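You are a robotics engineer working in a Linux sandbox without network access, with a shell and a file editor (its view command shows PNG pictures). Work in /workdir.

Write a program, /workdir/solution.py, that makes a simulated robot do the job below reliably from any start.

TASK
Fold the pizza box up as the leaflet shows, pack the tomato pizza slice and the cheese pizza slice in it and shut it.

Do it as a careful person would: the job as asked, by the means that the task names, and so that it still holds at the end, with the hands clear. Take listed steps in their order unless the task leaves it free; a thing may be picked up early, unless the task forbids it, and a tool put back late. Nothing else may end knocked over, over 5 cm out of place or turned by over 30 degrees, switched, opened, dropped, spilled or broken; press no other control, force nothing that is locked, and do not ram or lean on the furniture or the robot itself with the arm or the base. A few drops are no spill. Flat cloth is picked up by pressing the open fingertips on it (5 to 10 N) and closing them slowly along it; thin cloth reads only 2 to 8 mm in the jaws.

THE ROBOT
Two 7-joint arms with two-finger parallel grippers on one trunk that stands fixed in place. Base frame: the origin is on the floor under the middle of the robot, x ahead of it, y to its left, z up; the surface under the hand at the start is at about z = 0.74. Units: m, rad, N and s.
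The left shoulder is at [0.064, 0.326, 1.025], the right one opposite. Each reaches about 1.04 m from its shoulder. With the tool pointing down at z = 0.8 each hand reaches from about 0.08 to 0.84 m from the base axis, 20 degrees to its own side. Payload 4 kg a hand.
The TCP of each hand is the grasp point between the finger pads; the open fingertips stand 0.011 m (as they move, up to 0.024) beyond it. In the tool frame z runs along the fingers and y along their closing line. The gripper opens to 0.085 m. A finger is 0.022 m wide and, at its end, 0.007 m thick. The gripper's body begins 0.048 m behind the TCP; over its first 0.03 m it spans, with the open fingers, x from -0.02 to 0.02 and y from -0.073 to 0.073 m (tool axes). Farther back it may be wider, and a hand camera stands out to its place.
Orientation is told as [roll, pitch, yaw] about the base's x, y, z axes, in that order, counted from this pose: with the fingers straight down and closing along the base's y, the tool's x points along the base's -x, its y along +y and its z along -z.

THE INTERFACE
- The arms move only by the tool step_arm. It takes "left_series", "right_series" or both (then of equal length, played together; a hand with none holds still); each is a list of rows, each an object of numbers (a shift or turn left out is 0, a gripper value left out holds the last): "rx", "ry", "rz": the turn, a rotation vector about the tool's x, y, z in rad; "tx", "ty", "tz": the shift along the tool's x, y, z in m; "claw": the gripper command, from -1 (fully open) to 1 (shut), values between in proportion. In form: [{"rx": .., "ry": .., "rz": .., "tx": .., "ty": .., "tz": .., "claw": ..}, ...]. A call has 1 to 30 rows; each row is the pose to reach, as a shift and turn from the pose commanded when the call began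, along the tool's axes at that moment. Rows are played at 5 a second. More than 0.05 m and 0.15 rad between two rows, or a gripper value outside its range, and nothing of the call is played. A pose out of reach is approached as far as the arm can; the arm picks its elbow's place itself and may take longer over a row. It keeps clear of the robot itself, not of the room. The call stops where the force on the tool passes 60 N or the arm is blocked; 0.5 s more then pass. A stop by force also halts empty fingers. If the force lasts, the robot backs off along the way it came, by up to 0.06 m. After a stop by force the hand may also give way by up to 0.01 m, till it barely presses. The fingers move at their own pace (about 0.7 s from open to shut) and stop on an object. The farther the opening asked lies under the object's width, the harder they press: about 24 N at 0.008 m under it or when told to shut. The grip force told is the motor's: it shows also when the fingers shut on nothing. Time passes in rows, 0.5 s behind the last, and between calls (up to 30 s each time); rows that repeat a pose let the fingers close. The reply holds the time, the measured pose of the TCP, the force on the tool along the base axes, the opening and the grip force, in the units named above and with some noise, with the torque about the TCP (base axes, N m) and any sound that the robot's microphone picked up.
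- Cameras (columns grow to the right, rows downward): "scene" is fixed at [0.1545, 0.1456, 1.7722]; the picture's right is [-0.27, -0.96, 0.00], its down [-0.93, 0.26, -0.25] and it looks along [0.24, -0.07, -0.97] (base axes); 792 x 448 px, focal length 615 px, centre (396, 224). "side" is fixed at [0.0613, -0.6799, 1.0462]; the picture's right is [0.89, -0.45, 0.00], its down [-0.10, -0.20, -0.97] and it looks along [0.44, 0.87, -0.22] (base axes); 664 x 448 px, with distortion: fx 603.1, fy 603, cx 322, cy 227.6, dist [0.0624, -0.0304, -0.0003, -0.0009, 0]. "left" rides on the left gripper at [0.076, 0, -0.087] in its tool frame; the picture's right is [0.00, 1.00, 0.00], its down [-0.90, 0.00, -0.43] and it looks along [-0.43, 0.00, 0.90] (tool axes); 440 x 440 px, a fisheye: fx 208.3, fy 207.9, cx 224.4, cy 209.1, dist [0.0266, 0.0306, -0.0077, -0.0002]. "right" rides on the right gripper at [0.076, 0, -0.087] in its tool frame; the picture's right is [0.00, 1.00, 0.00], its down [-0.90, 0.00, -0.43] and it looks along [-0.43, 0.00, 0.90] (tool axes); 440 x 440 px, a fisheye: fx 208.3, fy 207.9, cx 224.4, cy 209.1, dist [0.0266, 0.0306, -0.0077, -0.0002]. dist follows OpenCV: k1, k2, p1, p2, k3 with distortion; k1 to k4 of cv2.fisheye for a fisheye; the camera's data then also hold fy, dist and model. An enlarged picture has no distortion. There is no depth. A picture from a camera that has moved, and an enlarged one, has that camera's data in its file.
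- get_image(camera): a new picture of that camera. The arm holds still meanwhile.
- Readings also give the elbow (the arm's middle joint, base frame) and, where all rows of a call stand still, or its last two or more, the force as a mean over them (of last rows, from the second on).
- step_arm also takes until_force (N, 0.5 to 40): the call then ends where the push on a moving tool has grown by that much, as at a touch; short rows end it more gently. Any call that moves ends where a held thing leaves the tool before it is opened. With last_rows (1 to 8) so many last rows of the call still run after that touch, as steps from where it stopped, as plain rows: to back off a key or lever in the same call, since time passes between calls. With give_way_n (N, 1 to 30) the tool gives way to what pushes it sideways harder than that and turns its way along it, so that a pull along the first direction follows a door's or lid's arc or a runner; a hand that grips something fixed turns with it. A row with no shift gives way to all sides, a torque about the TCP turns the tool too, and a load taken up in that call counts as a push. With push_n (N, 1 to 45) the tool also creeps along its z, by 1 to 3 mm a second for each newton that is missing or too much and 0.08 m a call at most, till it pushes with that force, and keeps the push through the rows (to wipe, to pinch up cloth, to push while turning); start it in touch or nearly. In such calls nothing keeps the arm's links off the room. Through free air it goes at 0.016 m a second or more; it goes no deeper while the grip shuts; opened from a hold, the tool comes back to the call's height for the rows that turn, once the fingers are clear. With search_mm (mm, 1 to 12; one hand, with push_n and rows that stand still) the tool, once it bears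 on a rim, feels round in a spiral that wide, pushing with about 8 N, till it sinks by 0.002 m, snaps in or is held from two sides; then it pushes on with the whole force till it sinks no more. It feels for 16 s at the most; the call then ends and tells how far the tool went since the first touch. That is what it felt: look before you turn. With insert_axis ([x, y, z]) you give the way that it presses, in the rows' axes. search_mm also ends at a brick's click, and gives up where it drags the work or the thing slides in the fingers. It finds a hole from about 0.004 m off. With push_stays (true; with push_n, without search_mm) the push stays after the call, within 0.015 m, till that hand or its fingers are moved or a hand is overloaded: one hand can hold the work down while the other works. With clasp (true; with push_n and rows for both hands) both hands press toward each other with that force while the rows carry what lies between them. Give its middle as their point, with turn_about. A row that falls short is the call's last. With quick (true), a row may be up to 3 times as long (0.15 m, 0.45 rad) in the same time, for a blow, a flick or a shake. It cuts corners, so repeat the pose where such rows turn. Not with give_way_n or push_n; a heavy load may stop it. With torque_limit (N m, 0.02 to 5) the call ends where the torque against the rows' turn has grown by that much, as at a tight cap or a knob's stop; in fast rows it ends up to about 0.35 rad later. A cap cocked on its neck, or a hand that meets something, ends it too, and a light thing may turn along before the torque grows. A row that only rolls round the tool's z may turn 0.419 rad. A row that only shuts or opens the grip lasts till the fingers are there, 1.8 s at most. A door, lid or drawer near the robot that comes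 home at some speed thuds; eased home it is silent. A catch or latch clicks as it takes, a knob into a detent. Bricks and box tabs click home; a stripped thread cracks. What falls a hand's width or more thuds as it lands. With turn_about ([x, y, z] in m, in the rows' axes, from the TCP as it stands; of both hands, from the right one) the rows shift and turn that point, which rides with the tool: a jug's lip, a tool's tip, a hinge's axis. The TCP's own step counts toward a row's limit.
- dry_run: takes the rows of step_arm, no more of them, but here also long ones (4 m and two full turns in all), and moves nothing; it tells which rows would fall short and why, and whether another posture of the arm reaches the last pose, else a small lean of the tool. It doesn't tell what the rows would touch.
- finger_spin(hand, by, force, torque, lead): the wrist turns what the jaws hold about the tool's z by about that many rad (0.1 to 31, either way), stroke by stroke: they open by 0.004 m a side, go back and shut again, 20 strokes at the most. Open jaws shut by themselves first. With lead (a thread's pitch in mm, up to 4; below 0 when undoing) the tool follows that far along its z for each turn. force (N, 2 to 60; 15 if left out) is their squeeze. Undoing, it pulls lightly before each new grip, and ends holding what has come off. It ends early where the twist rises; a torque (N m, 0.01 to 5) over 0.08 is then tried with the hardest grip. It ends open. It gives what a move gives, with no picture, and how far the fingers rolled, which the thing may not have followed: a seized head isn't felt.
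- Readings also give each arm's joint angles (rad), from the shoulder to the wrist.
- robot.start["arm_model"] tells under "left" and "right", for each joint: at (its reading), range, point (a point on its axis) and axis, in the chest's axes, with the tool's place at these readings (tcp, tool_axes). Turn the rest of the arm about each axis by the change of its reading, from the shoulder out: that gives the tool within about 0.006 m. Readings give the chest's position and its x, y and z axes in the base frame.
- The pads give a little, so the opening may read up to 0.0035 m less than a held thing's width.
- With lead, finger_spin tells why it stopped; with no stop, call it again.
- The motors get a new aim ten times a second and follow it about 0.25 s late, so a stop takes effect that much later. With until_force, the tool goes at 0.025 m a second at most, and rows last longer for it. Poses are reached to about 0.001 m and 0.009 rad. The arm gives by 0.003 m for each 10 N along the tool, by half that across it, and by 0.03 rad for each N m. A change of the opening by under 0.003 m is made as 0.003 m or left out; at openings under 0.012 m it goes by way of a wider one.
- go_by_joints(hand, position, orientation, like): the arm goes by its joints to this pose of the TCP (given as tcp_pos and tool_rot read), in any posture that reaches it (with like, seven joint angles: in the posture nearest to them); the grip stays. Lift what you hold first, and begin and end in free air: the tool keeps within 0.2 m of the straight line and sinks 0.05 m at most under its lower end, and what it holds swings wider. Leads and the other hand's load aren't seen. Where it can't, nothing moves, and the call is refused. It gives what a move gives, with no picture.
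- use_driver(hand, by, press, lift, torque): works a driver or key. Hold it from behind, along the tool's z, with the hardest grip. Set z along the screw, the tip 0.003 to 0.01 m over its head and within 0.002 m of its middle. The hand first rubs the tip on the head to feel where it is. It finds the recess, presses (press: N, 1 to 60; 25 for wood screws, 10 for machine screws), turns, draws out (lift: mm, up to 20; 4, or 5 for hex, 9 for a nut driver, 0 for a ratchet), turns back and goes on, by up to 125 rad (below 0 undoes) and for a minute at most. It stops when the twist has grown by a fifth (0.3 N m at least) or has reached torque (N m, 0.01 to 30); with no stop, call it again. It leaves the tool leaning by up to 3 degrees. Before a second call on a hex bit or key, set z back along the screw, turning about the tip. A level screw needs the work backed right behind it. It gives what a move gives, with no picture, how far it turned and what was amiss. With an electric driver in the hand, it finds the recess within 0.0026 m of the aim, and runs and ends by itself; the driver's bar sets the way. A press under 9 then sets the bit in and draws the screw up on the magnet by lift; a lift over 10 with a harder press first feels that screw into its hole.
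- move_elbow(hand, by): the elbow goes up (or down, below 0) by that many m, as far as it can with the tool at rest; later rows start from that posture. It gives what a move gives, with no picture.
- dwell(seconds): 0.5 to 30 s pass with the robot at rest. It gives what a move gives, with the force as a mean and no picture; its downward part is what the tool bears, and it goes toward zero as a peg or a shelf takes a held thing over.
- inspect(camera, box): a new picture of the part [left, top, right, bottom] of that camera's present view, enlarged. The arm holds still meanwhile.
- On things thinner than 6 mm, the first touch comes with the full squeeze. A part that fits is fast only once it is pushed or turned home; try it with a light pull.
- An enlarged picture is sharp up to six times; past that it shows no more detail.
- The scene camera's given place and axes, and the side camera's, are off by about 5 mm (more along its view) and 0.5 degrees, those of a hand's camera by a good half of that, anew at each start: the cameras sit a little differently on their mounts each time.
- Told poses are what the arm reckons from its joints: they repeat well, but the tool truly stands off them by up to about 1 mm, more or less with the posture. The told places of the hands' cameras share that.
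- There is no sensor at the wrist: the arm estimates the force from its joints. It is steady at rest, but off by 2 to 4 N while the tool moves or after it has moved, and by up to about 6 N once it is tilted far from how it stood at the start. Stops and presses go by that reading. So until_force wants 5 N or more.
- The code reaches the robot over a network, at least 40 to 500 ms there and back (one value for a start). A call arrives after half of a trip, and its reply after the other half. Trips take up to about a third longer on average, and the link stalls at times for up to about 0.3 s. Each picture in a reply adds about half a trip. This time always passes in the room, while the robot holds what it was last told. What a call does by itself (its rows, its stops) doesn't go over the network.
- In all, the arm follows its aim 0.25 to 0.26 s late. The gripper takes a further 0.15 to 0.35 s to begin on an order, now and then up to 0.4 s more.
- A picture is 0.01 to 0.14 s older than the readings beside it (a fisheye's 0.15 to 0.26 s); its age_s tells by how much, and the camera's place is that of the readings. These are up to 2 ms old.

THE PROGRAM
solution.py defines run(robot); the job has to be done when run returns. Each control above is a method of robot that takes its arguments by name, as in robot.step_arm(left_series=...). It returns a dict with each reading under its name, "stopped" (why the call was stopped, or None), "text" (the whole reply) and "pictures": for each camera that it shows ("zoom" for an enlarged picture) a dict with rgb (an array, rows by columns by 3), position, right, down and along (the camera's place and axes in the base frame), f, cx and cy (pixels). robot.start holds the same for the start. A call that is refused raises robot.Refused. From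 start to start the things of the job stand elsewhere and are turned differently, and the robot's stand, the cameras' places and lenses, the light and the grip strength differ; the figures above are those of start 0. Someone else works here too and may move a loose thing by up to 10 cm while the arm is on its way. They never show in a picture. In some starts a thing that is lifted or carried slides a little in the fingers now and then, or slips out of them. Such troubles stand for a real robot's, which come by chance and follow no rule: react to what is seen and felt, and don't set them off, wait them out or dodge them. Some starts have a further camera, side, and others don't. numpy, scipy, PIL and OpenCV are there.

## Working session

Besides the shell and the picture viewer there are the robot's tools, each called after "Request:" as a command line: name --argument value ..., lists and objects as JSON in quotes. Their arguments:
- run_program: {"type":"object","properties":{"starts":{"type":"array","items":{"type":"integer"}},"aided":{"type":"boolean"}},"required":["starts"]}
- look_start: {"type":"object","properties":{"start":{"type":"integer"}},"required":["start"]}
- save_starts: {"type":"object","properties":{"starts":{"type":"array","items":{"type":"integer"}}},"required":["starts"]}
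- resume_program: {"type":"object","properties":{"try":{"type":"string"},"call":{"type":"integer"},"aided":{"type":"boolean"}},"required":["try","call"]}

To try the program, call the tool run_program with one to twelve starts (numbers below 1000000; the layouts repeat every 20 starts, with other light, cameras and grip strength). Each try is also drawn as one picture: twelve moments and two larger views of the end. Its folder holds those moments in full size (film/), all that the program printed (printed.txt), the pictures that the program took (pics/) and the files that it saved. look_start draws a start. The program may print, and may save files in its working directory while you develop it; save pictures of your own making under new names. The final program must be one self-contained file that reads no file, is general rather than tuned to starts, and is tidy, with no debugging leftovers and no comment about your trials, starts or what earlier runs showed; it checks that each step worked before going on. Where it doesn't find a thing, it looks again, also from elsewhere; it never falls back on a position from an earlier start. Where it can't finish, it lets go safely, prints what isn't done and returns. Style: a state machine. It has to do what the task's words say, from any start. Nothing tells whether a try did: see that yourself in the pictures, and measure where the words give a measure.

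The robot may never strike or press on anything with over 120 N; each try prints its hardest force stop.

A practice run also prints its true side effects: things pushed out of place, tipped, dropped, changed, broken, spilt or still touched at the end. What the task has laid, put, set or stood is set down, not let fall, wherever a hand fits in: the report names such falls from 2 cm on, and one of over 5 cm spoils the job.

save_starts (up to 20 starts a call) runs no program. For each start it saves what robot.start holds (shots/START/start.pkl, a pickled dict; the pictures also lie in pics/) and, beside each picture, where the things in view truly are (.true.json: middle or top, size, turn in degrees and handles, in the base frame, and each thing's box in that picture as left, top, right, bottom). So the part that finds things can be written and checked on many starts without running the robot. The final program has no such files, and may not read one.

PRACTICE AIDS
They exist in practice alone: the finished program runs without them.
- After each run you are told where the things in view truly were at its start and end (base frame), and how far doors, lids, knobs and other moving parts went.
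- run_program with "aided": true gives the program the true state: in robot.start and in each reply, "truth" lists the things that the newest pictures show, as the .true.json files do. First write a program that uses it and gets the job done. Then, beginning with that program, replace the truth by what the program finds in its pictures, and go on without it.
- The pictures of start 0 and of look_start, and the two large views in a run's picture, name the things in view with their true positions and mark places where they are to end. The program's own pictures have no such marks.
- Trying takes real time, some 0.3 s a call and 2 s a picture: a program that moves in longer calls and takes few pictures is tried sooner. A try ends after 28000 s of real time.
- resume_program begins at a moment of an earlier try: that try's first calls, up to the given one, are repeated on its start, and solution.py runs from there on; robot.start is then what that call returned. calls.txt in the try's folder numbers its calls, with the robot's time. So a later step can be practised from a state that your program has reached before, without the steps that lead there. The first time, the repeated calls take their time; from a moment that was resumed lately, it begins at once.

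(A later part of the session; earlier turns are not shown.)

```bash
cd /workdir; cat p/3_job.py
```

```text
# ---------------------------------------------------------------- the job

LID_HALF = [(129, 120), (117, 185), (117, 277), (60, 338)]
BLANK = round_polygon(*across([(76, -190), (129, -135)] + LID_HALF))
TRAY = round_polygon(*across([(84, -88), (84, 140), (117, 185), (117, 277), (60, 338)]))

# The table that the card and the fingers need while the tray and then the lid are folded.
TRAY_WORK = round_polygon(
    (20, -206), (76, -190), (129, -135), (166, -70), (166, 80), *LID_HALF, (-60, 338), (-117, 277),
    (-117, 185), (-129, 120), (-152, 70), (-152, -80), (-129, -135), (-76, -190), (-20, -206))
LID_WORK = round_polygon(
    (90, -116), (120, -80), (120, 170), (155, 185), (155, 285), (60, 338), (20, 357), (-20, 357),
    (-60, 338), (-117, 277), (-140, 230), (-140, 180), (-90, 130), (-90, -116))
LEFT_SHOULDER, RIGHT_SHOULDER = np.array([64, 326]), np.array([64, -326])


def tray_awkwardness(frame):
    """The left wrist must not come too near its shoulder at the near back ear."""
    cramped = max(252 - np.linalg.norm(frame.world((-106, 119, 0))[:2] - LEFT_SHOULDER), 0)
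    return (cramped / 4) ** 2 + np.sum((np.r_[frame.origin[:2] - (425, 160), frame.yaw] / (70, 90, 14)) ** 2)


def lid_awkwardness(frame):
    """The right wrist must reach the near wing."""
    stretched = max(np.linalg.norm(frame.world((-130, 205, 0))[:2] - RIGHT_SHOULDER) - 690, 0)
    return (stretched / 10) ** 2 + np.sum((np.r_[frame.origin[:2] - (415, 115), frame.yaw] / (70, 90, 14)) ** 2)


def on_front_wall(frame, turn, opening=0, lift=0):
    """The fingers astride the front wall of a tray that is tipped so far over its back crease."""
    crease, tilt = 86.5 * Y, spin(X, -turn)
    return frame.tips(crease + tilt @ ((40, -83.2, 25 + lift) - crease), tilt @ tool(0), opening)


LEFT_UP, RIGHT_UP = tool(90), tool(-90)
PARKED = {'left': ROBOT.tips((340, 560, 320), LEFT_UP, 85), 'right': ROBOT.tips((380, -400, 320), RIGHT_UP, 85)}
POSTURES = {'left': (-1.65, 0.65, -1.55, 1.75, -2.5, -1.4, 1.55), 'right': (-1.2, 0.55, -1.55, 1.75, -2.6, -1.4, 1.1)}
FRONT = ('front wall', 'wall top', 'inner wall')
FINGER_END = 9.5  # the radius of a finger's rounded end
GRASP = 7.0  # how far the fingertips stand over the bottom of a slice that they hold
CARRY = 82.0  # the fingertips' height while they carry a slice


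class Job:
    """The robot, what it knows of the box, and the things it can do to it."""

    def __init__(self, robot):
        self.rig = Rig(robot)
        self.left, self.right = self.rig.hands
        self.mounts = {camera: np.zeros(9) for camera in ('left', 'right', 'scene')}
        self.box = Box(420, 150, 0)
        self.views = []
        self.room = None
        self.calibrated = self.upset = self.top_is_flat = False
        self.drags = 0

    # ------------------------------------------------------------ looking

    def view(self, camera):
        return View(self.rig.robot.get_image(camera=camera)['pictures'][camera], self.mounts[camera])

    def rise(self, height):
        """Both hands go straight up till their fingertips are at least so high."""
        self.rig.move({hand: [shifted(hand.aim, Z * max(TABLE + height + 24 - hand.aim.point[2], 0))]
                       for hand in self.rig.hands})

    def park(self, by_joints=False):
        """Move both arms out of the overhead camera's view; by the joints, they also take up their working postures."""
        self.rise(320)
        if by_joints:
            for hand in self.rig.hands:
                self.rig.swing(hand, PARKED[hand.name], POSTURES[hand.name])
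        self.rig.move({hand: [PARKED[hand.name]] for hand in self.rig.hands}, rest=1)

    def survey(self, by_joints=False):
        """Find the box and the free table round it anew in a picture from overhead, and return that picture."""
        self.park(by_joints)
        overhead = self.view('scene')
        self.box, _ = fit(search_box(overhead, self.box), [overhead], reaches=(8, 5, 3, 3))
        self.room = Room(overhead, self.box)
        return overhead

    def hover(self):
        """Both hands go to where their cameras see all of the box."""
        frame = Frame(max(self.box.pose[0], 410), self.box.pose[1], np.clip(self.box.yaw, -14, 14))
        self.rise(200)
        self.rig.move({self.left: [frame.tips((0, 155 if self.box.folds['back wall'] else 100, 200), LEFT_UP, 85)],
                       self.right: [frame.tips((0, -100, 200), RIGHT_UP, 85)]}, rest=1)

    def look(self, guesses=()):
        """Measure the box from above; if it is not where it was, search for it from overhead."""
        expected = self.box.pose
        for least in (0.62, 0.58, 0.5):
            self.hover()
            self.views = [self.view('left'), self.view('right')]
            fits = [measure(stance, self.views, guesses) for stance in self.box.stances()]
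            box, share = max(fits, key=lambda pair: pair[1])
            if share > least:
                self.box = box.folded(dict.fromkeys(FRONT, 90)) if box.folds['front wall'] > 80 else box
                self.upset = box.folds['base'] > 10 or np.abs(box.pose - expected).max() > 15
                return
            self.survey()
        raise Trouble('the box cannot be made out')

    def glance(self, hand):
        """Make sure from close by that the box still is where it was measured."""
        box, share = measure(self.box, [self.view(hand.name)])
        if share < 0.3 or np.abs(box.pose - self.box.pose).max() > 8:
            raise Trouble('the box has been moved')

    def calibrate(self):
        """Learn how the cameras sit on their mounts from views of the flat blank with the hands turned."""
        views = [self.survey(by_joints=True)]
        frame = Frame(*np.clip(self.box.pose[:2], (410, 100), (440, 160)), 0)
        lefts = (0, 260, 90), (60, 130, 180), (0, 30, 90), (-30, 130, 0), (0, 100, 90)
        rights = (0, 0, -90), (-60, -130, 0), (0, -170, -90), (60, -130, 180), (0, -100, -90)
        for places in zip(lefts, rights):
            self.rig.move({hand: [frame.tips((x, y, 200), tool(camera), 85)]
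                           for hand, (x, y, camera) in zip(self.rig.hands, places)}, rest=1)
            views += [self.view('left'), self.view('right')]
        self.box, share = fit(self.box, views, mounts=list(self.mounts.values()))
        self.calibrated = share > 0.75
        if not self.calibrated:
            for mount in self.mounts.values():
                mount[:] = 0

    # ------------------------------------------------------------ holding and moving the box

    def press(self, hand, aim, force):
        """Lower fingertips that stand just over their aim till they press on it with about that force."""
        free = hand.read('wrist_force')[2]
        trial = force / 3
        hand.go(shifted(aim, -Z * trial), step=5, rest=2)
        felt = abs(hand.read('wrist_force')[2] - free)
        hand.go(shifted(aim, -Z * trial * np.clip(force / max(felt, 1), 1, 2)), step=5)

    def hold(self, hand, x, y, axes, opening=0, force=30):
        """Press a flat part of the box down on the table."""
        hand.go(self.box.tips((x, y, 75), axes, opening), rest=1)
        self.glance(hand)
        if hand.go(self.box.tips((x, y, 10), axes, opening), until_force=12):
            raise Trouble('something is in the way of the holding hand')
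        self.press(hand, self.box.tips((x, y, CARD), axes, opening), force)

    def is_tray(self):
        """Whether both tabs of the front wall have been heard to click into their slots."""
        return self.rig.clicks >= 2

    def needs(self):
        """The footprint of the work that is still to be done, and how to judge the arms' reach for it."""
        return (LID_WORK, lid_awkwardness) if self.is_tray() else (TRAY_WORK, tray_awkwardness)

    def has_room(self):
        """Whether the box stands flat and nearly as well as it can; less is asked each time that it has been slid."""
        needs = self.needs()
        now, best = self.room.cost(self.box.pose, *needs), self.room.cost(self.room.best_place(*needs), *needs)
        return self.box.folds['base'] < 10 and now < best + 1.5 * 2 ** max(self.drags - 1, 0)

    def make_room(self):
        """Slide the box to where there is room for what is still to be done to it."""
        self.park()
        self.room = Room(self.view('scene'), self.box)
        slide, footprint = (self.slide_tray, TRAY) if self.is_tray() else (self.drag_blank, BLANK)
        way = self.room.best_way(self.box.pose, self.room.best_place(*self.needs()), footprint)
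        slide([Box(*pose, self.box.folds | {'base': 0}) for pose in way])

    def drag_blank(self, way):
        """Slide the blank along a way under the fingertips of both hands."""
        spots = {self.left: (40, 200, LEFT_UP), self.right: (0, -50, RIGHT_UP)}
        self.rig.move({hand: [self.box.tips((x, y, 130), axes, 0)] for hand, (x, y, axes) in spots.items()})
        for hand, spot in spots.items():
            self.hold(hand, *spot, force=12)
        ways = {hand: [self.box.transfer(hand.aim, box) for box in way] for hand in spots}
        self.rig.move(ways, step=12, turn=3, rest=2)
        # The arms lag behind their aims; that strain is taken out before the fingers leave the card.
        self.rig.move({hand: [shifted(hand.aim, hand.give * (-1, -1, 0))] for hand in spots}, rest=2)
        self.rig.move({hand: [shifted(hand.aim, hand.give * (1, 1, 0) + Z * 15)] for hand in spots}, step=8)
        self.box = way[-1]
        self.drags += 1
        self.survey()

    def take_tray(self):
        """Pinch the front wall with the left hand."""
        hand, turn = self.left, self.box.folds['base']
        self.right.go(PARKED['right'])
        hand.go(on_front_wall(self.box, turn, 35, 175))
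        hand.go(on_front_wall(self.box, turn, 35, 50), rest=1)
        self.glance(hand)
        if hand.go(on_front_wall(self.box, turn, 35), until_force=12):
            raise Trouble('the fingers missed the front wall')
        hand.grip(0)

    def holds_tray(self):
        return self.left.opening > 5

    def tip_tray(self, start, end):
        turns = np.linspace(start, end, int(abs(end - start) / 6) + 2)[1:]
        self.left.go(*[on_front_wall(self.box, turn) for turn in turns], rest=2, held=self.holds_tray)

    def leave_tray(self):
        self.left.grip(35)
        self.left.go(on_front_wall(self.box, 0, 35, 75), self.box.tips((40, 60, 200), tool(45), 35))

    def slide_tray(self, way):
        """Set the tray flat if it has reared up, and slide it along a way."""
        self.take_tray()
        self.tip_tray(self.box.folds['base'], 0)
        self.left.go(*[on_front_wall(box, 0) for box in way], step=15, turn=3, rest=1, held=self.holds_tray)
        self.box = way[-1]
        self.leave_tray()

    # ------------------------------------------------------------ folding

    def fold_up(self, hand, camera, name, lift_at, push_at, angle, lean_y=0):
        """Fold a flat panel by the inner face of one finger: lift its edge off the table, then push it over.

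        `lift_at` and `push_at` are places along the crease; the panel is pushed to `angle` and then springs back.
        """
        panel = PANELS[name]
        out, along = panel.outward, np.abs(np.cross(panel.outward, Z))
        width = max(np.array(panel.outline) @ out[:2]) - panel.hinge

        def finger(place, reach, z, lean=0):
            axes = tool(camera, 6 * out[0], 6 * out[1] + lean)
            return self.box.pad(along * place + out * (panel.hinge + reach) + Z * z, axes, 50, out)

        def arc(turn, radius=None):
            radius = radius or width - 8 - min(turn, 90) / 30
            return finger(push_at, radius * cos(turn) + 1.5 * sin(turn),
                          radius * sin(turn) + (3 if turn > 120 else 1.8), lean_y)

        begin = max(self.box.folds[name] - 35, 0)
        if self.box.folds[name] < 15:
            hand.go(finger(lift_at, width + 6, 75))
            self.lift_edge(hand, lambda reach, z: finger(lift_at, reach, z), width, out, 48)
        else:
            hand.go(shifted(arc(begin, width + 6), Z * 70))
        hand.go(shifted(arc(begin, width + 6), Z * 11))
        hand.go(arc(begin, width + 5), arc(begin), step=5)
        hand.go(*map(arc, np.linspace(begin + 7, angle, 28)), rest=2)
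        self.rig.dwell(12)
        hand.go(*map(arc, np.linspace(angle, min(85, angle - 40), 6)[1:]), finger(push_at, 12, 75, lean_y))

    def lift_edge(self, hand, finger, width, out, angle, *onward):
        """Wedge a finger against the edge of a flat panel and lever it up; a raised panel pushes the finger back."""
        # A pressing arm also pushes away from the robot, so the holding hand draws back against a push that way.
        brace = self.box.axes @ X * min(out[0], 0) * 10
        if brace.any():
            self.left.go(shifted(self.left.aim, brace), step=4)
        for _ in range(3):
            hand.go(finger(width + 6, 8))
            free = hand.read('wrist_force')
            hand.go(finger(width + 5, -1.8), finger(width - 14.5, -1.8), step=4)
            felt = (hand.read('wrist_force') - free) @ self.box.axes @ out
            reach = width - 14.5 * np.clip(17 / max(felt, 1), 1, 1.4)
            hand.go(finger(reach, -1.8), *[finger((reach + 1) * cos(turn), (width - 3) * sin(turn) - 2)
                                           for turn in range(4, angle + 1, 4)], *onward, rest=2)
            pushed_back = hand.give @ self.box.axes @ out
            hand.go(finger(width + 6, width * sin(angle) + 2))
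            if pushed_back > 1.8:
                break
        else:
            raise Trouble('the edge of a panel did not come off the table')
        if brace.any():
            self.left.go(shifted(self.left.aim, -brace), step=4)

    def fold_side(self, side):
        """Fold a side wall up with one hand while the other holds the base down."""
        sign = 1 if side == 'far' else -1
        hand, holder = self.rig.hands[::sign]
        self.rig.move({hand: [self.box.tips((sign * 110, sign * 100, 130), tool(sign * 90), 50)],
                       holder: [self.box.tips((sign * -40, sign * -50, 130), tool(sign * -90), 0)]})
        self.hold(holder, sign * -40, sign * -50, tool(sign * -90))
        self.fold_up(hand, sign * 90, f'{side} side', sign * -50, sign * 60, 165)
        self.box = self.box.folded({f'{side} side': 90, f'{side} front ear': -30, f'{side} back ear': -30})

    def open_ears(self, end):
        """The sides whose ear at this end is not folded in."""
        ears = {side: f'{side} {end} ear' for side in ('near', 'far')}
        return [side for side, ear in ears.items()
                if min(self.box.folds[ear], ear_angle(self.views, self.box, ear)) < 70]

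    def fold_ears(self, end):
        """Fold the open ears at one end in with one hand while the other holds the base down."""
        sign, sides = 1 if end == 'back' else -1, self.open_ears(end)
        hand, holder = self.rig.hands[::sign]
< truncated lines 289-311 >
... hand.go(finger(-1, -9, 15, 40), finger(-6, 12, 15, 44), finger(-6, 12, 75, 44), step=12)

    def front_edge(self):
        """How far out from the base and how high the free edge of the front panels stands."""
        turns = np.cumsum([self.box.folds[name] for name in FRONT])
        return np.array([cos(turns), sin(turns)]) @ (48.1, 6.6, 45.5)

    def raise_front(self):
        """Stand the front panels up by their free edge, lifting that off the table first if it lies there."""
        def finger(reach, z):
            return self.box.pad((0, -86.5 - reach, z), tool(180, 0, -6), 50, -Y)

        hand, (out, height) = self.right, self.front_edge()
        hand.go(finger(106, 75 + max(height - 40, 0)))
        if height < 7:
            self.lift_edge(hand, lambda reach, z: finger(52 + reach, z), 48.5, -Y, 36, finger(77, 28), finger(74, 31))
        low = max(height - 10, 1)
        hand.go(finger(106, low + 11), finger(105, low), finger(out - 7, low), step=5)
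        arc = ([(90 * cos(turn), 90 * sin(turn) - 12) for turn in np.linspace(12, 58, 16)]
               + [(79 * cos(turn), 79 * sin(turn) + 1.5) for turn in np.linspace(58, 104, 16)])
        hand.go(*[finger(reach, z) for reach, z in arc if z > low])

    def inner_finger(self, y, z, opening=50):
        """The right hand astride the front wall, placed by the finger that is inside the tray."""
        return self.box.pad((-30, y, z), tool(180, -8), opening, Y)

    def roll_front(self):
        """Push the standing front panels over the ears with the back of a finger."""
        hand, finger = self.right, self.inner_finger
        hand.go(finger(-130, 115), finger(-185, 115), finger(-185, 62), step=20)
        hand.go(*[finger(*place) for place in ((-150, 62), (-125, 77), (-100, 88), (-72, 88), (-57, 76), (-51, 62),
                                               (-50, 48), (-52, 36, 42))], step=6)

    def regain_front(self):
        """Push front panels that have sprung back into an arch up again, with one finger outside and one on top."""
        def outer(y, z, lean):
            return self.box.pad((-30, y, z), tool(180, -8, lean), 42, -Y)

        self.right.go(outer(-175, 100, -35), outer(-175, 30, -35), step=20)
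        self.right.go(outer(-120, 30, -35), outer(-89, 38, -30), outer(-89, 36, 0), step=5, turn=3)

    def pinch_front(self):
        """Come down past the inner wall's lower edge and draw that toward the front wall; tell whether it came."""
        hand, finger = self.right, self.inner_finger
        hand.go(finger(-54, 24, 36), finger(-54, 0, 36), step=4, rest=1)
        if hand.give[2] > 7:
            return False
        for place in ((-55, 5, 35), (-61, 5, 28), (-69, 5, 20), (-83.2, 5, 0)):
            hand.go(finger(*place), step=4, rest=3)
        return 6 < hand.opening < 30

    def press_top(self, x, y, z, axes):
        """Press the shut left fingers on the front wall's top, and give the height at which they come to rest."""
        hand = self.left
        hand.go(self.box.tips((x, y, 61), axes, 0), step=10)
        # The arm drifts toward the wall's outside as it presses, so it aims farther in.
        hand.go(self.box.tips((x, y, 56), axes, 0), self.box.tips((x, y + 3.8, z), axes, 0), step=3, rest=2)
        return z + hand.give[2]

    def seat_tabs(self):
        """Press on the wall's top while the pinch sets the tabs over their slots and then, eased, lets them in."""
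        left, right, axes = self.left, self.right, tool(0, 15)
        left.go(shifted(left.aim, Z * 20), shifted(left.aim, Z * 115), self.box.tips((55, -40, 100), axes, 0),
                self.box.tips((55, -80, 80), axes, 0))
        for z in (37, 35, 33, 33):
            right.go(self.inner_finger(-83.2, 5, 0), rest=4)
            ridge = self.box.local(right.point)[1] + 2.2
            self.press_top(55, ridge, z, axes)
            right.go(self.inner_finger(-75.5, 5, 13), rest=4)
            if self.is_tray():
                break
        left.go(self.box.tips((55, ridge, 56), axes, 0), self.box.tips((55, ridge, 100), axes, 0), step=10)
        right.go(self.inner_finger(-68, 6, 30), rest=4)

    def press_front(self):
        """Press the top of the standing front wall down flat, which drives the tabs right home."""
        def over(z):
            return self.box.tips((0, -81, z), tool(0), 0)

        self.right.go(PARKED['right'])
        self.left.go(over(130), over(100), rest=1)
        self.glance(self.left)
        self.left.go(over(75))
        self.top_is_flat = 47 < self.press_top(0, -81, 33, tool(0)) < 52
        self.left.go(over(56), over(100), step=10)
        self.left.go(self.box.tips((30, 60, 200), tool(45), 0))

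    def fold_front(self):
        """Roll the front panels over the ears and lock them, going on from however they stand."""
        left, right, box = self.left, self.right, self.box
        if box.folds['front wall'] > 80:
            self.press_front()
            return
        clear = box.tips((-100, -150, 130), tool(180), 50)
        self.rig.move({right: [clear], left: [box.tips((0, 68, 130), tool(0, 0, 12), 0)]})
        self.hold(left, 0, 68, tool(0, 0, 12), force=32)
        if box.folds['wall top'] + box.folds['inner wall'] > 70:
            self.regain_front()
        else:
            if self.front_edge()[1] < 72:
                self.raise_front()
            self.roll_front()
        if self.pinch_front():
            self.seat_tabs()
        right.go(self.inner_finger(-50, 20, 80), rest=3)
        right.go(self.inner_finger(-50, 100, 80), clear, step=15)
        self.rise(85)
        left.go(box.tips((30, 100, 160), tool(0), 0))
        if self.is_tray():
            self.box = box.folded(dict.fromkeys(FRONT, 90))

    def fold_back(self):
        """Tip the tray over its back crease, so that the table folds the back wall up."""
        self.take_tray()
        self.tip_tray(0, 85)
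        self.rig.dwell(3)
        self.tip_tray(85, 0)
        self.box = self.box.folded({'back wall': 30})
        self.leave_tray()

    def hold_lid(self, hand, x, y, axes):
        """Press the sprung lid flat on the table; gives the way by which to let it up again."""
        def on_lid(turn):
            return self.box.tips((x, 86.5 + (y - 86.5) * cos(turn), CARD + (y - 86.5) * sin(turn)), axes, 0)

        way = [on_lid(turn) for turn in np.linspace(55, 3, 14)]
        hand.go(shifted(way[0], Z * (hand.aim.point[2] - way[0].point[2])), way[0], rest=1)
        self.glance(hand)
        hand.go(*way)
        self.press(hand, on_lid(0), 30)
        return [on_lid(0), *way[::-1]]

    def fold_lid_panel(self, name):
        """Fold a wing or the flap while the other hand holds the lid down."""
        left, right, box = self.left, self.right, self.box
        hand, holder, wait, spot, stroke = {
            'far wing': (left, right, (140, 260, 90), (-50, 205, tool(-90, 0, -15)), (90, name, 205, 264, 170)),
            'near wing': (right, left, (-130, 60, -90), (32, 235, tool(90, 0, 18)), (-90, name, 208, 200, 167, -14)),
            'flap': (left, right, (0, 345, 0), (0, 170, tool(-90, 0, -15)), (0, name, 0, 0, 112)),
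        }[name]
        aside = box.tips((*wait[:2], 220), tool(wait[2]), 50)
        if holder is left:
            left.go(box.tips((32, 200, 210), LEFT_UP, 0))
        hand.go(aside)
        way_up = self.hold_lid(holder, *spot)
        self.fold_up(hand, *stroke)
        hand.go(shifted(hand.aim, Z * 50), aside)
        holder.go(*way_up)
        self.rise(200)
        self.box = box.folded({name: 60 if name == 'flap' else 95})
        if holder is right:
            right.go(box.tips((0, -100, 200), RIGHT_UP, 85))

    # ------------------------------------------------------------ packing

    def packed(self):
        """The slices that the last look showed in the tray."""
        return packed_slices(self.views[1], self.box)

    def find_slice(self, wanted):
        """Look for the slices that are left, from overhead and then from over the table; the tomato one comes first."""
        self.park()
        slices = loose_slices(self.view('scene'), self.box, (470, -30), 330, 3.0)
        for x, y in ((420, -100), (520, -100), (420, -220)):
            if not slices:
                self.right.go(ROBOT.tips((x, y, 220), RIGHT_UP, 85), rest=1)
                slices = loose_slices(self.view('right'), self.box, (x, y), 260, 2.0)
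        if not slices:
            raise Trouble('no slice is to be seen')
        return max(slices[:wanted], key=lambda found: found.redness).frame

    def hover_over_slice(self, frame):
        """Bring the open right hand right over a slice, following it if it has been moved."""
        self.right.go(frame.tips((0, 0, 200), RIGHT_UP, 85))
        for height in (130, 70, 70, 70):
            self.right.go(frame.tips((0, 0, height), RIGHT_UP, 85), rest=2)
            slices = loose_slices(self.view('right'), self.box, frame.origin[:2], 190, 1.5)
            if not slices:
                break
            aimed, frame = frame, min((found.frame for found in slices),
                                      key=lambda other: np.linalg.norm(other.origin - frame.origin))
            if np.linalg.norm(aimed.origin - frame.origin) < 12 and abs(aimed.yaw - frame.yaw) < 20 and height == 70:
                return frame
        raise Trouble('the slice is no longer where it was seen')

    def grasp_slice(self, frame):
        """Take a slice across its width, gently enough not to dent it; gives the height of the ground it lies on."""
        hand = self.right
        hand.go(frame.tips((0, 0, 40), RIGHT_UP, 70), rest=1)
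        if hand.go(frame.tips((0, 0, BOARD + GRASP), RIGHT_UP, 70), until_force=7, step=4):
            raise Trouble('a finger came down on something beside the slice')
        hand.go(frame.tips((0, 0, 2), RIGHT_UP, 70), step=4, rest=2)
        ground = BOARD if hand.give[2] > 3 else 0
        hand.go(frame.tips((0, 0, ground + GRASP), RIGHT_UP, 70), step=4, rest=1)
        for opening in (56, 50.5, 46.8, 43.5):
            hand.go(frame.tips((0, 0, ground + GRASP), RIGHT_UP, opening), rest=4)
            if opening < 48 and hand.read('gripper_force') > 0.9:
                return ground
        raise Trouble('the fingers found no slice between them')

    def holds_slice(self):
        return self.right.read('gripper_force') > 0.55

    def carry_slice(self, frame, x=0, y=0):
        """Lift the slice just clear of the tray's walls and take it over a place."""
        hand = self.right
        over = frame.tips((x, y, CARRY), RIGHT_UP, hand.aim.opening)
        hand.go(shifted(hand.aim, Z * (over.point[2] - hand.aim.point[2])), step=15, held=self.holds_slice)
        hand.go(over, step=20, rest=1, held=self.holds_slice)

    def set_slice_down(self, ground):
        """Lower the slice on to a ground at that height and let go of it."""
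        hand = self.right
        down = shifted(hand.aim, Z * (ground + GRASP + 0.5 - CARRY))
        hand.go(shifted(down, Z * 15), step=12, held=self.holds_slice)
        hand.go(down, step=4, rest=2)
        hand.go(down._replace(opening=55), rest=4)
        hand.go(shifted(hand.aim, Z * 70), step=15)

    def pack_slice(self):
        """Lay a slice in the free half of the tray, or put it back if the tray has been moved meanwhile."""
        packed = self.packed()
        x = -35 if packed and self.box.local(packed[0].frame.origin)[0] > 0 else 35
        frame = self.hover_over_slice(self.find_slice(2 - len(packed)))
        self.left.go(self.box.tips((0, 155, 200), LEFT_UP, 85))
        ground = self.grasp_slice(frame)
        self.carry_slice(self.box, x, 2)
        try:
            self.glance(self.left)
        except Trouble:
            self.carry_slice(frame)
            self.set_slice_down(ground)
            raise
        self.set_slice_down(CARD)

    # ------------------------------------------------------------ shutting

    def fingers(self, point, axes):
        """The half open fingers with the middle of their rounded ends at a point."""
        return self.box.tips(point + axes[:, 2] * FINGER_END, axes, 40)

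    def behind_lid(self, elevation, reach=145, gap=0):
        """The left fingers against the lid's outside when it has swung so far; a low lid is pushed by its edge."""
        axes = tool(90, 0, np.interp(elevation, [95, 140], [25, 0]))
        wall = min(90, 0.9 * elevation + 3)
        hinge = np.array([0, 86.5 + 48.1 * cos(wall), 1.5 + 48.1 * sin(wall)])
        along, outward = spin(X, elevation) @ Y, spin(X, elevation) @ -Z
        if elevation < 65:
            return self.fingers(hinge + along * 163 + outward * 1.5 + axes @ (11, 0, 16) + Y * gap, axes)
        return self.fingers(hinge + along * reach + outward * (1.5 + FINGER_END), axes)

    def shut(self):
        """Swing the lid over with the left hand while the right one steadies the box and then tucks the flap in."""
        left, right, box = self.left, self.right, self.box
        steadying, tucking = tool(-90, 0, -40), tool(-90, 0, -15)
        start = self.behind_lid(20, gap=20)
        self.rig.move({left: [shifted(start, Z * 120)], right: [self.fingers((0, -110, 120), steadying)]})
        right.go(self.fingers((0, -84, 70), steadying), rest=1)
        self.glance(right)
        self.press(right, self.fingers((0, -83, 51 + FINGER_END), steadying), 15)
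        left.go(start)
        left.go(*map(self.behind_lid, np.linspace(20, 130, 30)))
        left.go(*map(self.behind_lid, np.linspace(131, 142, 12), np.linspace(137, 50, 12)))
        right.go(self.fingers((0, -83, 68), steadying), step=5)
        right.go(self.fingers((0, -130, 80), tucking))
        left.go(*[self.behind_lid(elevation, 50) for elevation in np.linspace(145, 159, 6)], rest=2)
        right.go(*[self.fingers((0, y, z), tucking) for y, z in ((-112, 72), (-100, 68), (-90, 64), (-82, 63))], step=5)
        for elevation, y in ((162, -82.5), (165, -83.5), (168, -85), (171, -87)):
            self.rig.move({left: [self.behind_lid(elevation, 50)], right: [self.fingers((0, y, 63), tucking)]}, rest=2)
        right.go(self.fingers((0, -125, 70), tucking), step=10)
        left.go(self.behind_lid(182, 50), step=2, rest=2)
        self.rig.move({left: [box.tips((0, 38, 110), LEFT_UP, 40)], right: [box.tips((0, -200, 150), RIGHT_UP, 85)]})
        left.go(box.tips((0, -50, 110), LEFT_UP, 40), box.tips((0, -50, 70), LEFT_UP, 40))
        left.go(box.tips((0, -50, 50.5), LEFT_UP, 40), step=3, rest=2)
        self.rig.dwell(10)
        left.go(box.tips((0, -50, 130), LEFT_UP, 40), step=10)
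        self.box = box.folded(dict.fromkeys(('back wall', 'lid', 'flap', 'far wing', 'near wing'), 90))

    def let_go(self):
        """Open the fingers a little, so that they hold nothing, and lift the hands clear."""
        eased = {hand: [Aim(hand.point, hand.axes, min(hand.opening + 12, 85))] for hand in self.rig.hands}
        self.rig.move(eased, rest=4)
        self.rise(200)
```

```bash
cd /workdir; sed -n 285,315p p/3_job.py; cat p/4_states.py; cat p/d_dev.py; cat mk.sh
```

```text
    def fold_ears(self, end):
        """Fold the open ears at one end in with one hand while the other holds the base down."""
        sign, sides = 1 if end == 'back' else -1, self.open_ears(end)
        hand, holder = self.rig.hands[::sign]
        self.rig.move({hand: [self.box.tips((0, sign * 120, 130), tool(sign * 90), 55)],
                       holder: [self.box.tips((0, sign * -59, 130), tool(sign * -90), 60)]})
        self.hold(holder, 0, sign * -59, tool(sign * -90), 60, force=22)
        for side in sides:
            self.fold_ear(hand, 1 if side == 'far' else -1, sign)
            self.box = self.box.folded({f'{side} {end} ear': 87})

    def fold_ear(self, hand, sign_x, sign_y, pinch=28):
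        """Sweep an ear round its corner, then pinch it toward its side wall so that it stays there."""
        def finger(inward, beyond, z, opening, lean=0):
            point = (sign_x * (81.5 - inward), sign_y * (94.2 + beyond), z)
            return self.box.pad(point, tool(sign_y * 90, lean * sign_x), opening, sign_x * X)

        hand.go(finger(-32, 25, 75, 55, 4))
        hand.go(finger(-32, 25, 8, 55, 4), step=20)
        hand.go(*[finger(*place, 8, 45, 4) for place in ((-10, 25), (25, 25), (38, 15), (42, -2))], step=8, rest=1)
        hand.go(finger(42, 38, 8, 45, 4), finger(42, 38, 68, 45, 4), finger(-10, 45, 68, 45), finger(-10, 45, 15, 45),
                step=20)
        hand.go(finger(-10, -8, 15, 45), finger(-1, -9, 15, 40), finger(-1, -36, 15, 40), step=8)
        hand.go(*[finger(-1, -36, 15, opening) for opening in np.linspace(40, pinch, 4)], rest=4)
        self.rig.dwell(8)
        hand.go(finger(-1, -36, 15, 40), rest=2)
        hand.go(finger(-1, -9, 15, 40), finger(-6, 12, 15, 44), finger(-6, 12, 75, 44), step=12)

    def front_edge(self):
        """How far out from the base and how high the free edge of the front panels stands."""
        turns = np.cumsum([self.box.folds[name] for name in FRONT])


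# ---------------------------------------------------------------- the state machine

class State(Enum):
    FIND = 'finding the blank'
    PLACE = 'sliding the box to where there is room'
    FAR_SIDE = 'folding up the far side wall'
    NEAR_SIDE = 'folding up the near side wall'
    FRONT_EARS = 'folding in the front ears'
    BACK_EARS = 'folding in the back ears'
    FRONT = 'rolling the front wall over and locking it'
    TOP = "pressing the front wall's top down flat"
    BACK = 'folding up the back wall'
    FAR_WING = "folding the lid's far wing"
    NEAR_WING = "folding the lid's near wing"
    FLAP = "folding the lid's flap"
    PACK = 'packing the two slices'
    SHUT = 'shutting the lid'


ORDER = (State.FIND, State.PLACE, State.FAR_SIDE, State.NEAR_SIDE, State.FRONT_EARS, State.BACK_EARS, State.FRONT,
         State.TOP, State.PLACE, State.BACK, State.FAR_WING, State.NEAR_WING, State.FLAP, State.PACK, State.SHUT)
Step = namedtuple('Step', 'act done guesses tries', defaults=((), 4))


def steps(job):
    """For each state its action, the check that it has worked and the ways in which the box may then be folded."""
    def fold(act, name, least):
        return Step(act, lambda: job.box.folds[name] > least, [{name: angle} for angle in (0, 40, 75, 110)])

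    return {
        State.FIND: Step(job.calibrate, lambda: job.calibrated),
        State.PLACE: Step(job.make_room, job.has_room, tries=9),
        State.FAR_SIDE: fold(lambda: job.fold_side('far'), 'far side', 82),
        State.NEAR_SIDE: fold(lambda: job.fold_side('near'), 'near side', 82),
        State.FRONT_EARS: Step(lambda: job.fold_ears('front'), lambda: not job.open_ears('front')),
        State.BACK_EARS: Step(lambda: job.fold_ears('back'), lambda: not job.open_ears('back')),
        State.FRONT: Step(job.fold_front, lambda: job.box.folds['front wall'] > 80 and job.is_tray(),
                          [dict.fromkeys(FRONT, angle) for angle in (0, 30, 55, 90)]),
        State.TOP: Step(job.press_front, lambda: job.top_is_flat),
        State.BACK: Step(job.fold_back, lambda: job.box.folds['back wall'] > 20, [{'back wall': 0}, {'back wall': 30}]),
        State.FAR_WING: fold(lambda: job.fold_lid_panel('far wing'), 'far wing', 90),
        State.NEAR_WING: fold(lambda: job.fold_lid_panel('near wing'), 'near wing', 90),
        State.FLAP: fold(lambda: job.fold_lid_panel('flap'), 'flap', 45),
        State.PACK: Step(job.pack_slice, lambda: len(job.packed()) >= 2, tries=6),
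        State.SHUT: Step(job.shut, lambda: job.box.folds['lid'] > 84,
                         [{'back wall': 90, 'lid': 90}, {'back wall': 60, 'lid': 50}, {'back wall': 30, 'lid': 0}]),
    }


def attempt(job, state, step):
    """Act once and look at what has come of it."""
    try:
        step.act()
    except Trouble as trouble:
        print(f'Trouble while {state.value}: {trouble}')
        job.let_go()
    if job.calibrated:
        job.look(step.guesses)


def run(robot):
    job = Job(robot)
    table, waiting, tries = steps(job), list(ORDER), Counter()
    try:
        while waiting:
            state, step = waiting[0], table[waiting[0]]
            if step.done():
                waiting.pop(0)
            elif job.upset and state is not State.PLACE:
                job.upset = False
                waiting.insert(0, State.PLACE)
            elif tries[state] < step.tries:
                tries[state] += 1
                attempt(job, state, step)
            else:
                raise Trouble(f'{state.value} did not work in {step.tries} tries')
        job.park()
        print('The box is folded, packed and shut.')
    except Trouble as trouble:
        print(f'Giving up: {trouble}. Not done: ' + '; '.join(state.value for state in waiting) + '.')
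        with suppress(Trouble):
            job.let_go()


# ================================================================ development overlay
import time as _time
np.set_printoptions(precision=1, suppress=True, linewidth=200)
TRUE = {'far side': 'right side', 'near side': 'left side', 'far front ear': 'right front ear', 'near front ear': 'left front ear',
        'far back ear': 'right back ear', 'near back ear': 'left back ear', 'far wing': 'right lid wing', 'near wing': 'left lid wing', 'flap': 'lid flap'}
SHORT = dict(zip(NAMES, 'base fw top in bw lid flap fS fFE fBE fW nS nFE nBE nW'.split()))
T = {}
def show(folds): return ' '.join(f'{SHORT[n]}={v:.0f}' for n, v in folds.items() if abs(v) > 0.6)
def truth_box(old):
    if 'pizza box' not in T: return old
    c = np.array(T['pizza box']['centre']) * 1000; yaw = T['pizza box']['yaw']
    folds = {n: T['pizza box ' + TRUE.get(n, n)]['now'] for n in NAMES[1:] if 'pizza box ' + TRUE.get(n, n) in T}
    ax = [np.array(T[k]['axis']) for k in ('pizza box back wall',) if k in T]
    yaw = (yaw - old.yaw + 90) % 180 - 90 + old.yaw
    return Box(c[0], c[1], yaw, old.folds | folds)
PIC = [0]
def _view(self, camera):
    r = self.rig.robot.get_image(camera=camera)
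    if self.rig.reply['time'] != PIC[0]: T.clear()
    PIC[0] = self.rig.reply['time']
    for e in r.get('truth', []): T[e['name']] = e
    if 'truth' in r:
        import json
        b = truth_box(self.box)
        with open('views.jsonl', 'a') as f: f.write(json.dumps(dict(camera=camera, position=list(map(float, r['pictures'][camera]['position'])), tag=TAG[0], pose=b.pose.tolist(), folds=b.folds, truth=r['truth'], guess=[self.box.pose.tolist(), self.box.folds], mount=self.mounts[camera].tolist())) + '\n')
    return View(r['pictures'][camera], self.mounts[camera])
Job.view = _view
TAG = ['']
def tell(job, tag, cams=()):
    if cams: T.clear()
    for c in cams: job.view(c)
    b = truth_box(job.box)
    print(f'[{job.rig.reply["time"]:.0f}s] {tag}: true', b.pose, 'tilt', T.get('pizza box', {}).get('tilt'), 'est-true', job.box.pose - b.pose, show(b.folds), 'clicks', job.rig.clicks)
    return b
def hull(aim):
    w = aim.opening / 2; L = tip_length(aim.opening); k = 45 + 28 * aim.opening / 85
    return [((-11, -w - 12.5, L - 37), (11, w + 12.5, L)), ((-20, -k, -48), (20, k, L - 37)), ((-38, -38, -200), (38, 38, -48)), ((38, -20, -107), (96, 20, -70))]
def gap(a, b):
    best = 1e9
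    for lo, hi in hull(a):
        g = np.stack(np.meshgrid(*[np.linspace(l, h, int((h - l) / 12) + 2) for l, h in zip(lo, hi)]), -1).reshape(-1, 3)
        p = (g @ a.axes.T + a.point - b.point) @ b.axes
        for lo2, hi2 in hull(b): best = min(best, np.linalg.norm(np.maximum(np.maximum(lo2 - p, p - hi2), 0), axis=1).min())
    return best
_send = Rig.send
def send(self, rows, **options):
    stopped = _send(self, rows, **options)
    if stopped and 'left the tool' not in stopped: print('   STOP', TAG[0], stopped[:70])
    if JOB[0]:
        import traceback
        who = [f for f in traceback.extract_stack() if f.name not in ('go', 'move', 'send', 'logged', 'grip')][-1]
        with open('moves.txt', 'a') as f: f.write(f'{self.reply["time"]:.1f} {TAG[0]} {who.name}:{who.lineno} {"".join(h.name[0] for h in rows)}{state_line(self)} Q {self.left.read("joint angles").round(2).tolist()} {self.left.read("elbow").round(2).tolist()} {self.right.read("joint angles").round(2).tolist()} {self.right.read("elbow").round(2).tolist()} {(stopped or "")[:60]} {self.reply.get("heard") or ""}\n')
    return stopped
Rig.send = send
_press = Job.press
def press(self, hand, aim, force):
    f0 = hand.read('wrist_force'); _press(self, hand, aim, force)
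    print('   press', hand.name, f'depth {(aim.point - hand.aim.point)[2]:.1f}', 'F', hand.read('wrist_force') - f0, 'give', hand.give)
Job.press = press
_measure = measure
def measure(box, views, guesses=()):
    b, share = _measure(box, views, guesses)
    t = truth_box(b)
    if len(views) == 1: print(f'   glance {share:.2f}', b.pose - box.pose, 'true-est', t.pose - box.pose)
    elif box.folds['base'] and share < .6: print(f'   (tipped {share:.2f})')
    else: print(f'[{JOB[0].rig.reply["time"]:.0f}s] {TAG[0]} {share:.2f} at', b.pose, 'err', b.pose - t.pose, '| true', show(t.folds), '| off', show({n: b.folds[n] - t.folds[n] for n in t.folds if abs(b.folds[n] - t.folds[n]) > 3 and 'ear' not in n.split()}), 'clicks', JOB[0].rig.clicks)
    return b, share
_attempt = attempt; JOB = [None]
def attempt(job, state, step):
    TAG[0] = state.name; JOB[0] = job; _attempt(job, state, step)
    if state.name == 'FIND': print('   mounts', *job.mounts.values())
    if state.name == 'PLACE':
        best = job.room.best_place(*job.needs())
        print('   best', best, f'{job.room.cost(best, *job.needs()):.1f} now {job.room.cost(job.box.pose, *job.needs()):.1f}')
    if 'EARS' in state.name: print('   ears', [ear_angle(job.views, job.box, n) for n in NAMES if 'ear' in n.split()])
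    if state.name == 'PACK':
        print('   packed', [(job.box.local(s.frame.origin)[:2], s.frame.yaw, round(float(s.merit), 2)) for s in job.packed()], [(n[0], job.box.local(np.array(e['centre']) * 1000), e['yaw'], e['tilt']) for n, e in T.items() if 'slice' in n])
    if state.name == 'SHUT':
        b = job.box
        job.rig.move({job.left: [b.tips((0, 150, 90), tool(90), 85)], job.right: [b.tips((0, -120, 90), tool(-90), 85)]}, rest=1); job.view('left'); job.view('right')
        job.rig.move({job.left: [b.tips((-80, 20, 90), tool(180), 85)], job.right: [b.tips((100, -120, 150), tool(-45), 85)]}, rest=1); job.view('left'); job.view('right')
        job.hover()
_loose = loose_slices
def loose_slices(*a):
    r = _loose(*a)
    print('   loose', [(s.frame.origin[:2], s.frame.yaw, round(float(s.merit), 2)) for s in r], [(n[0], e['centre'], e['yaw'], e['tilt']) for n, e in T.items() if 'slice' in n]); return r
_grasp = Job.grasp_slice
def grasp(self, frame):
    g = _grasp(self, frame); print('   grasp', g, self.right.opening, self.right.read('gripper_force')); return g
Job.grasp_slice = grasp
_call = Rig.call
KNOWN = ['stopped', 'text', 'time', 'chest position', 'chest axes', 'pictures', 'truth', 'heard'] + [h + k for h in ('left', 'right') for k in ('_tcp_pos', '_tool_rot', '_wrist_force', '_ft_torque', '_opening', '_mean force', '_gripper_force', '_joint angles', '_elbow', " joints allow a turn about the tool's z of")]
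def call(self, name, **a):
    r = _call(self, name, **a)
    if self.reply.get('heard'): print('   heard', TAG[0], self.reply['heard'])
    for k in self.reply:
        if k not in KNOWN and not k.startswith('stop'): print('   STOP note', TAG[0], k[:40], str(self.reply[k])[:120])
    return r
def state_line(rig):
    b = JOB[0].box; s = ''
    for h in rig.hands:
        tip = b.local(h.point + h.axes[:, 2] * tip_length(h.opening))
        s += f' {h.name[0].upper()} {tip} w{h.opening:.0f} g{h.give @ b.axes} F{(h.read("wrist_force") @ b.axes).round()}'
    return re.sub(r' +', ' ', s).replace('[ ', '[')
Rig.call = call

def resumed(robot, pose, folds, mounts=None, clicks=0):
    job = Job(robot); JOB[0] = job; job.box = Box(*pose, folds); job.calibrated = True; job.rig.clicks = clicks
    for m, v in zip(job.mounts.values(), mounts or ()): m[:] = v
    return job
def trace(job, cams=('scene',), zoom=None):
    """log every move"""
    _move = Rig.move
    def move(self, ways, **k):
        r = _move(self, ways, **k); b = job.box
        for c in cams: job.view(c)
        t = truth_box(b); s = f'{self.reply["time"]:.0f}s'
        for h in self.hands:
            tip = b.local(h.point + h.axes[:, 2] * tip_length(h.opening))
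            s += f' {h.name[0].upper() if h in ways else h.name[0]} {tip} w{h.opening:.0f} g{h.give @ b.axes} F{(h.read("wrist_force") @ b.axes).round()}'
        print(s, '|', b.local(t.origin)[:2], show({n: v for n, v in t.folds.items() if abs(v - b.folds[n]) > 2.5}))
        return r
    Rig.move = move
TRAYF = {'far side': 88, 'near side': 88, 'far front ear': 87, 'near front ear': 87, 'far back ear': 87, 'near back ear': 87}
_lift = Job.lift_edge
def lift_edge(self, hand, *a):
    go = hand.go; log = []
    def logged(*w, **k):
        r = go(*w, **k)
        if k: log.append(f'{(hand.give @ self.box.axes @ a[2]):.1f}/{(hand.read("wrist_force") @ self.box.axes @ a[2]):.0f}N')
        return r
    hand.go = logged
    try: _lift(self, hand, *a)
    finally:
        del hand.go; self.view('scene'); t = truth_box(self.box)
        print('   lift', hand.name, *log, 'box', self.box.local(t.origin)[:2], show({n: v for n, v in t.folds.items() if abs(v - self.box.folds[n]) > 2.5 and 'ear' not in n.split()}))
Job.lift_edge = lift_edge
_run = run
def finish(job, name):
    job.park(); job.room = Room(job.view('scene'), job.box); job.drags = 1; job.top_is_flat = True; job.look()
    g = globals(); keep = g['Job']; g['ORDER'] = ORDER[[s.name for s in ORDER].index(name):]
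    g['Job'] = lambda robot: job
    _run(job.rig.robot)
#!/bin/bash
cd /workdir; cat p/1_motion.py p/2_sight.py p/3_job.py $(ls p/4_*.py 2>/dev/null) p/d_dev.py p/t_$1.py > solution.py && python3 -m py_compile solution.py
```

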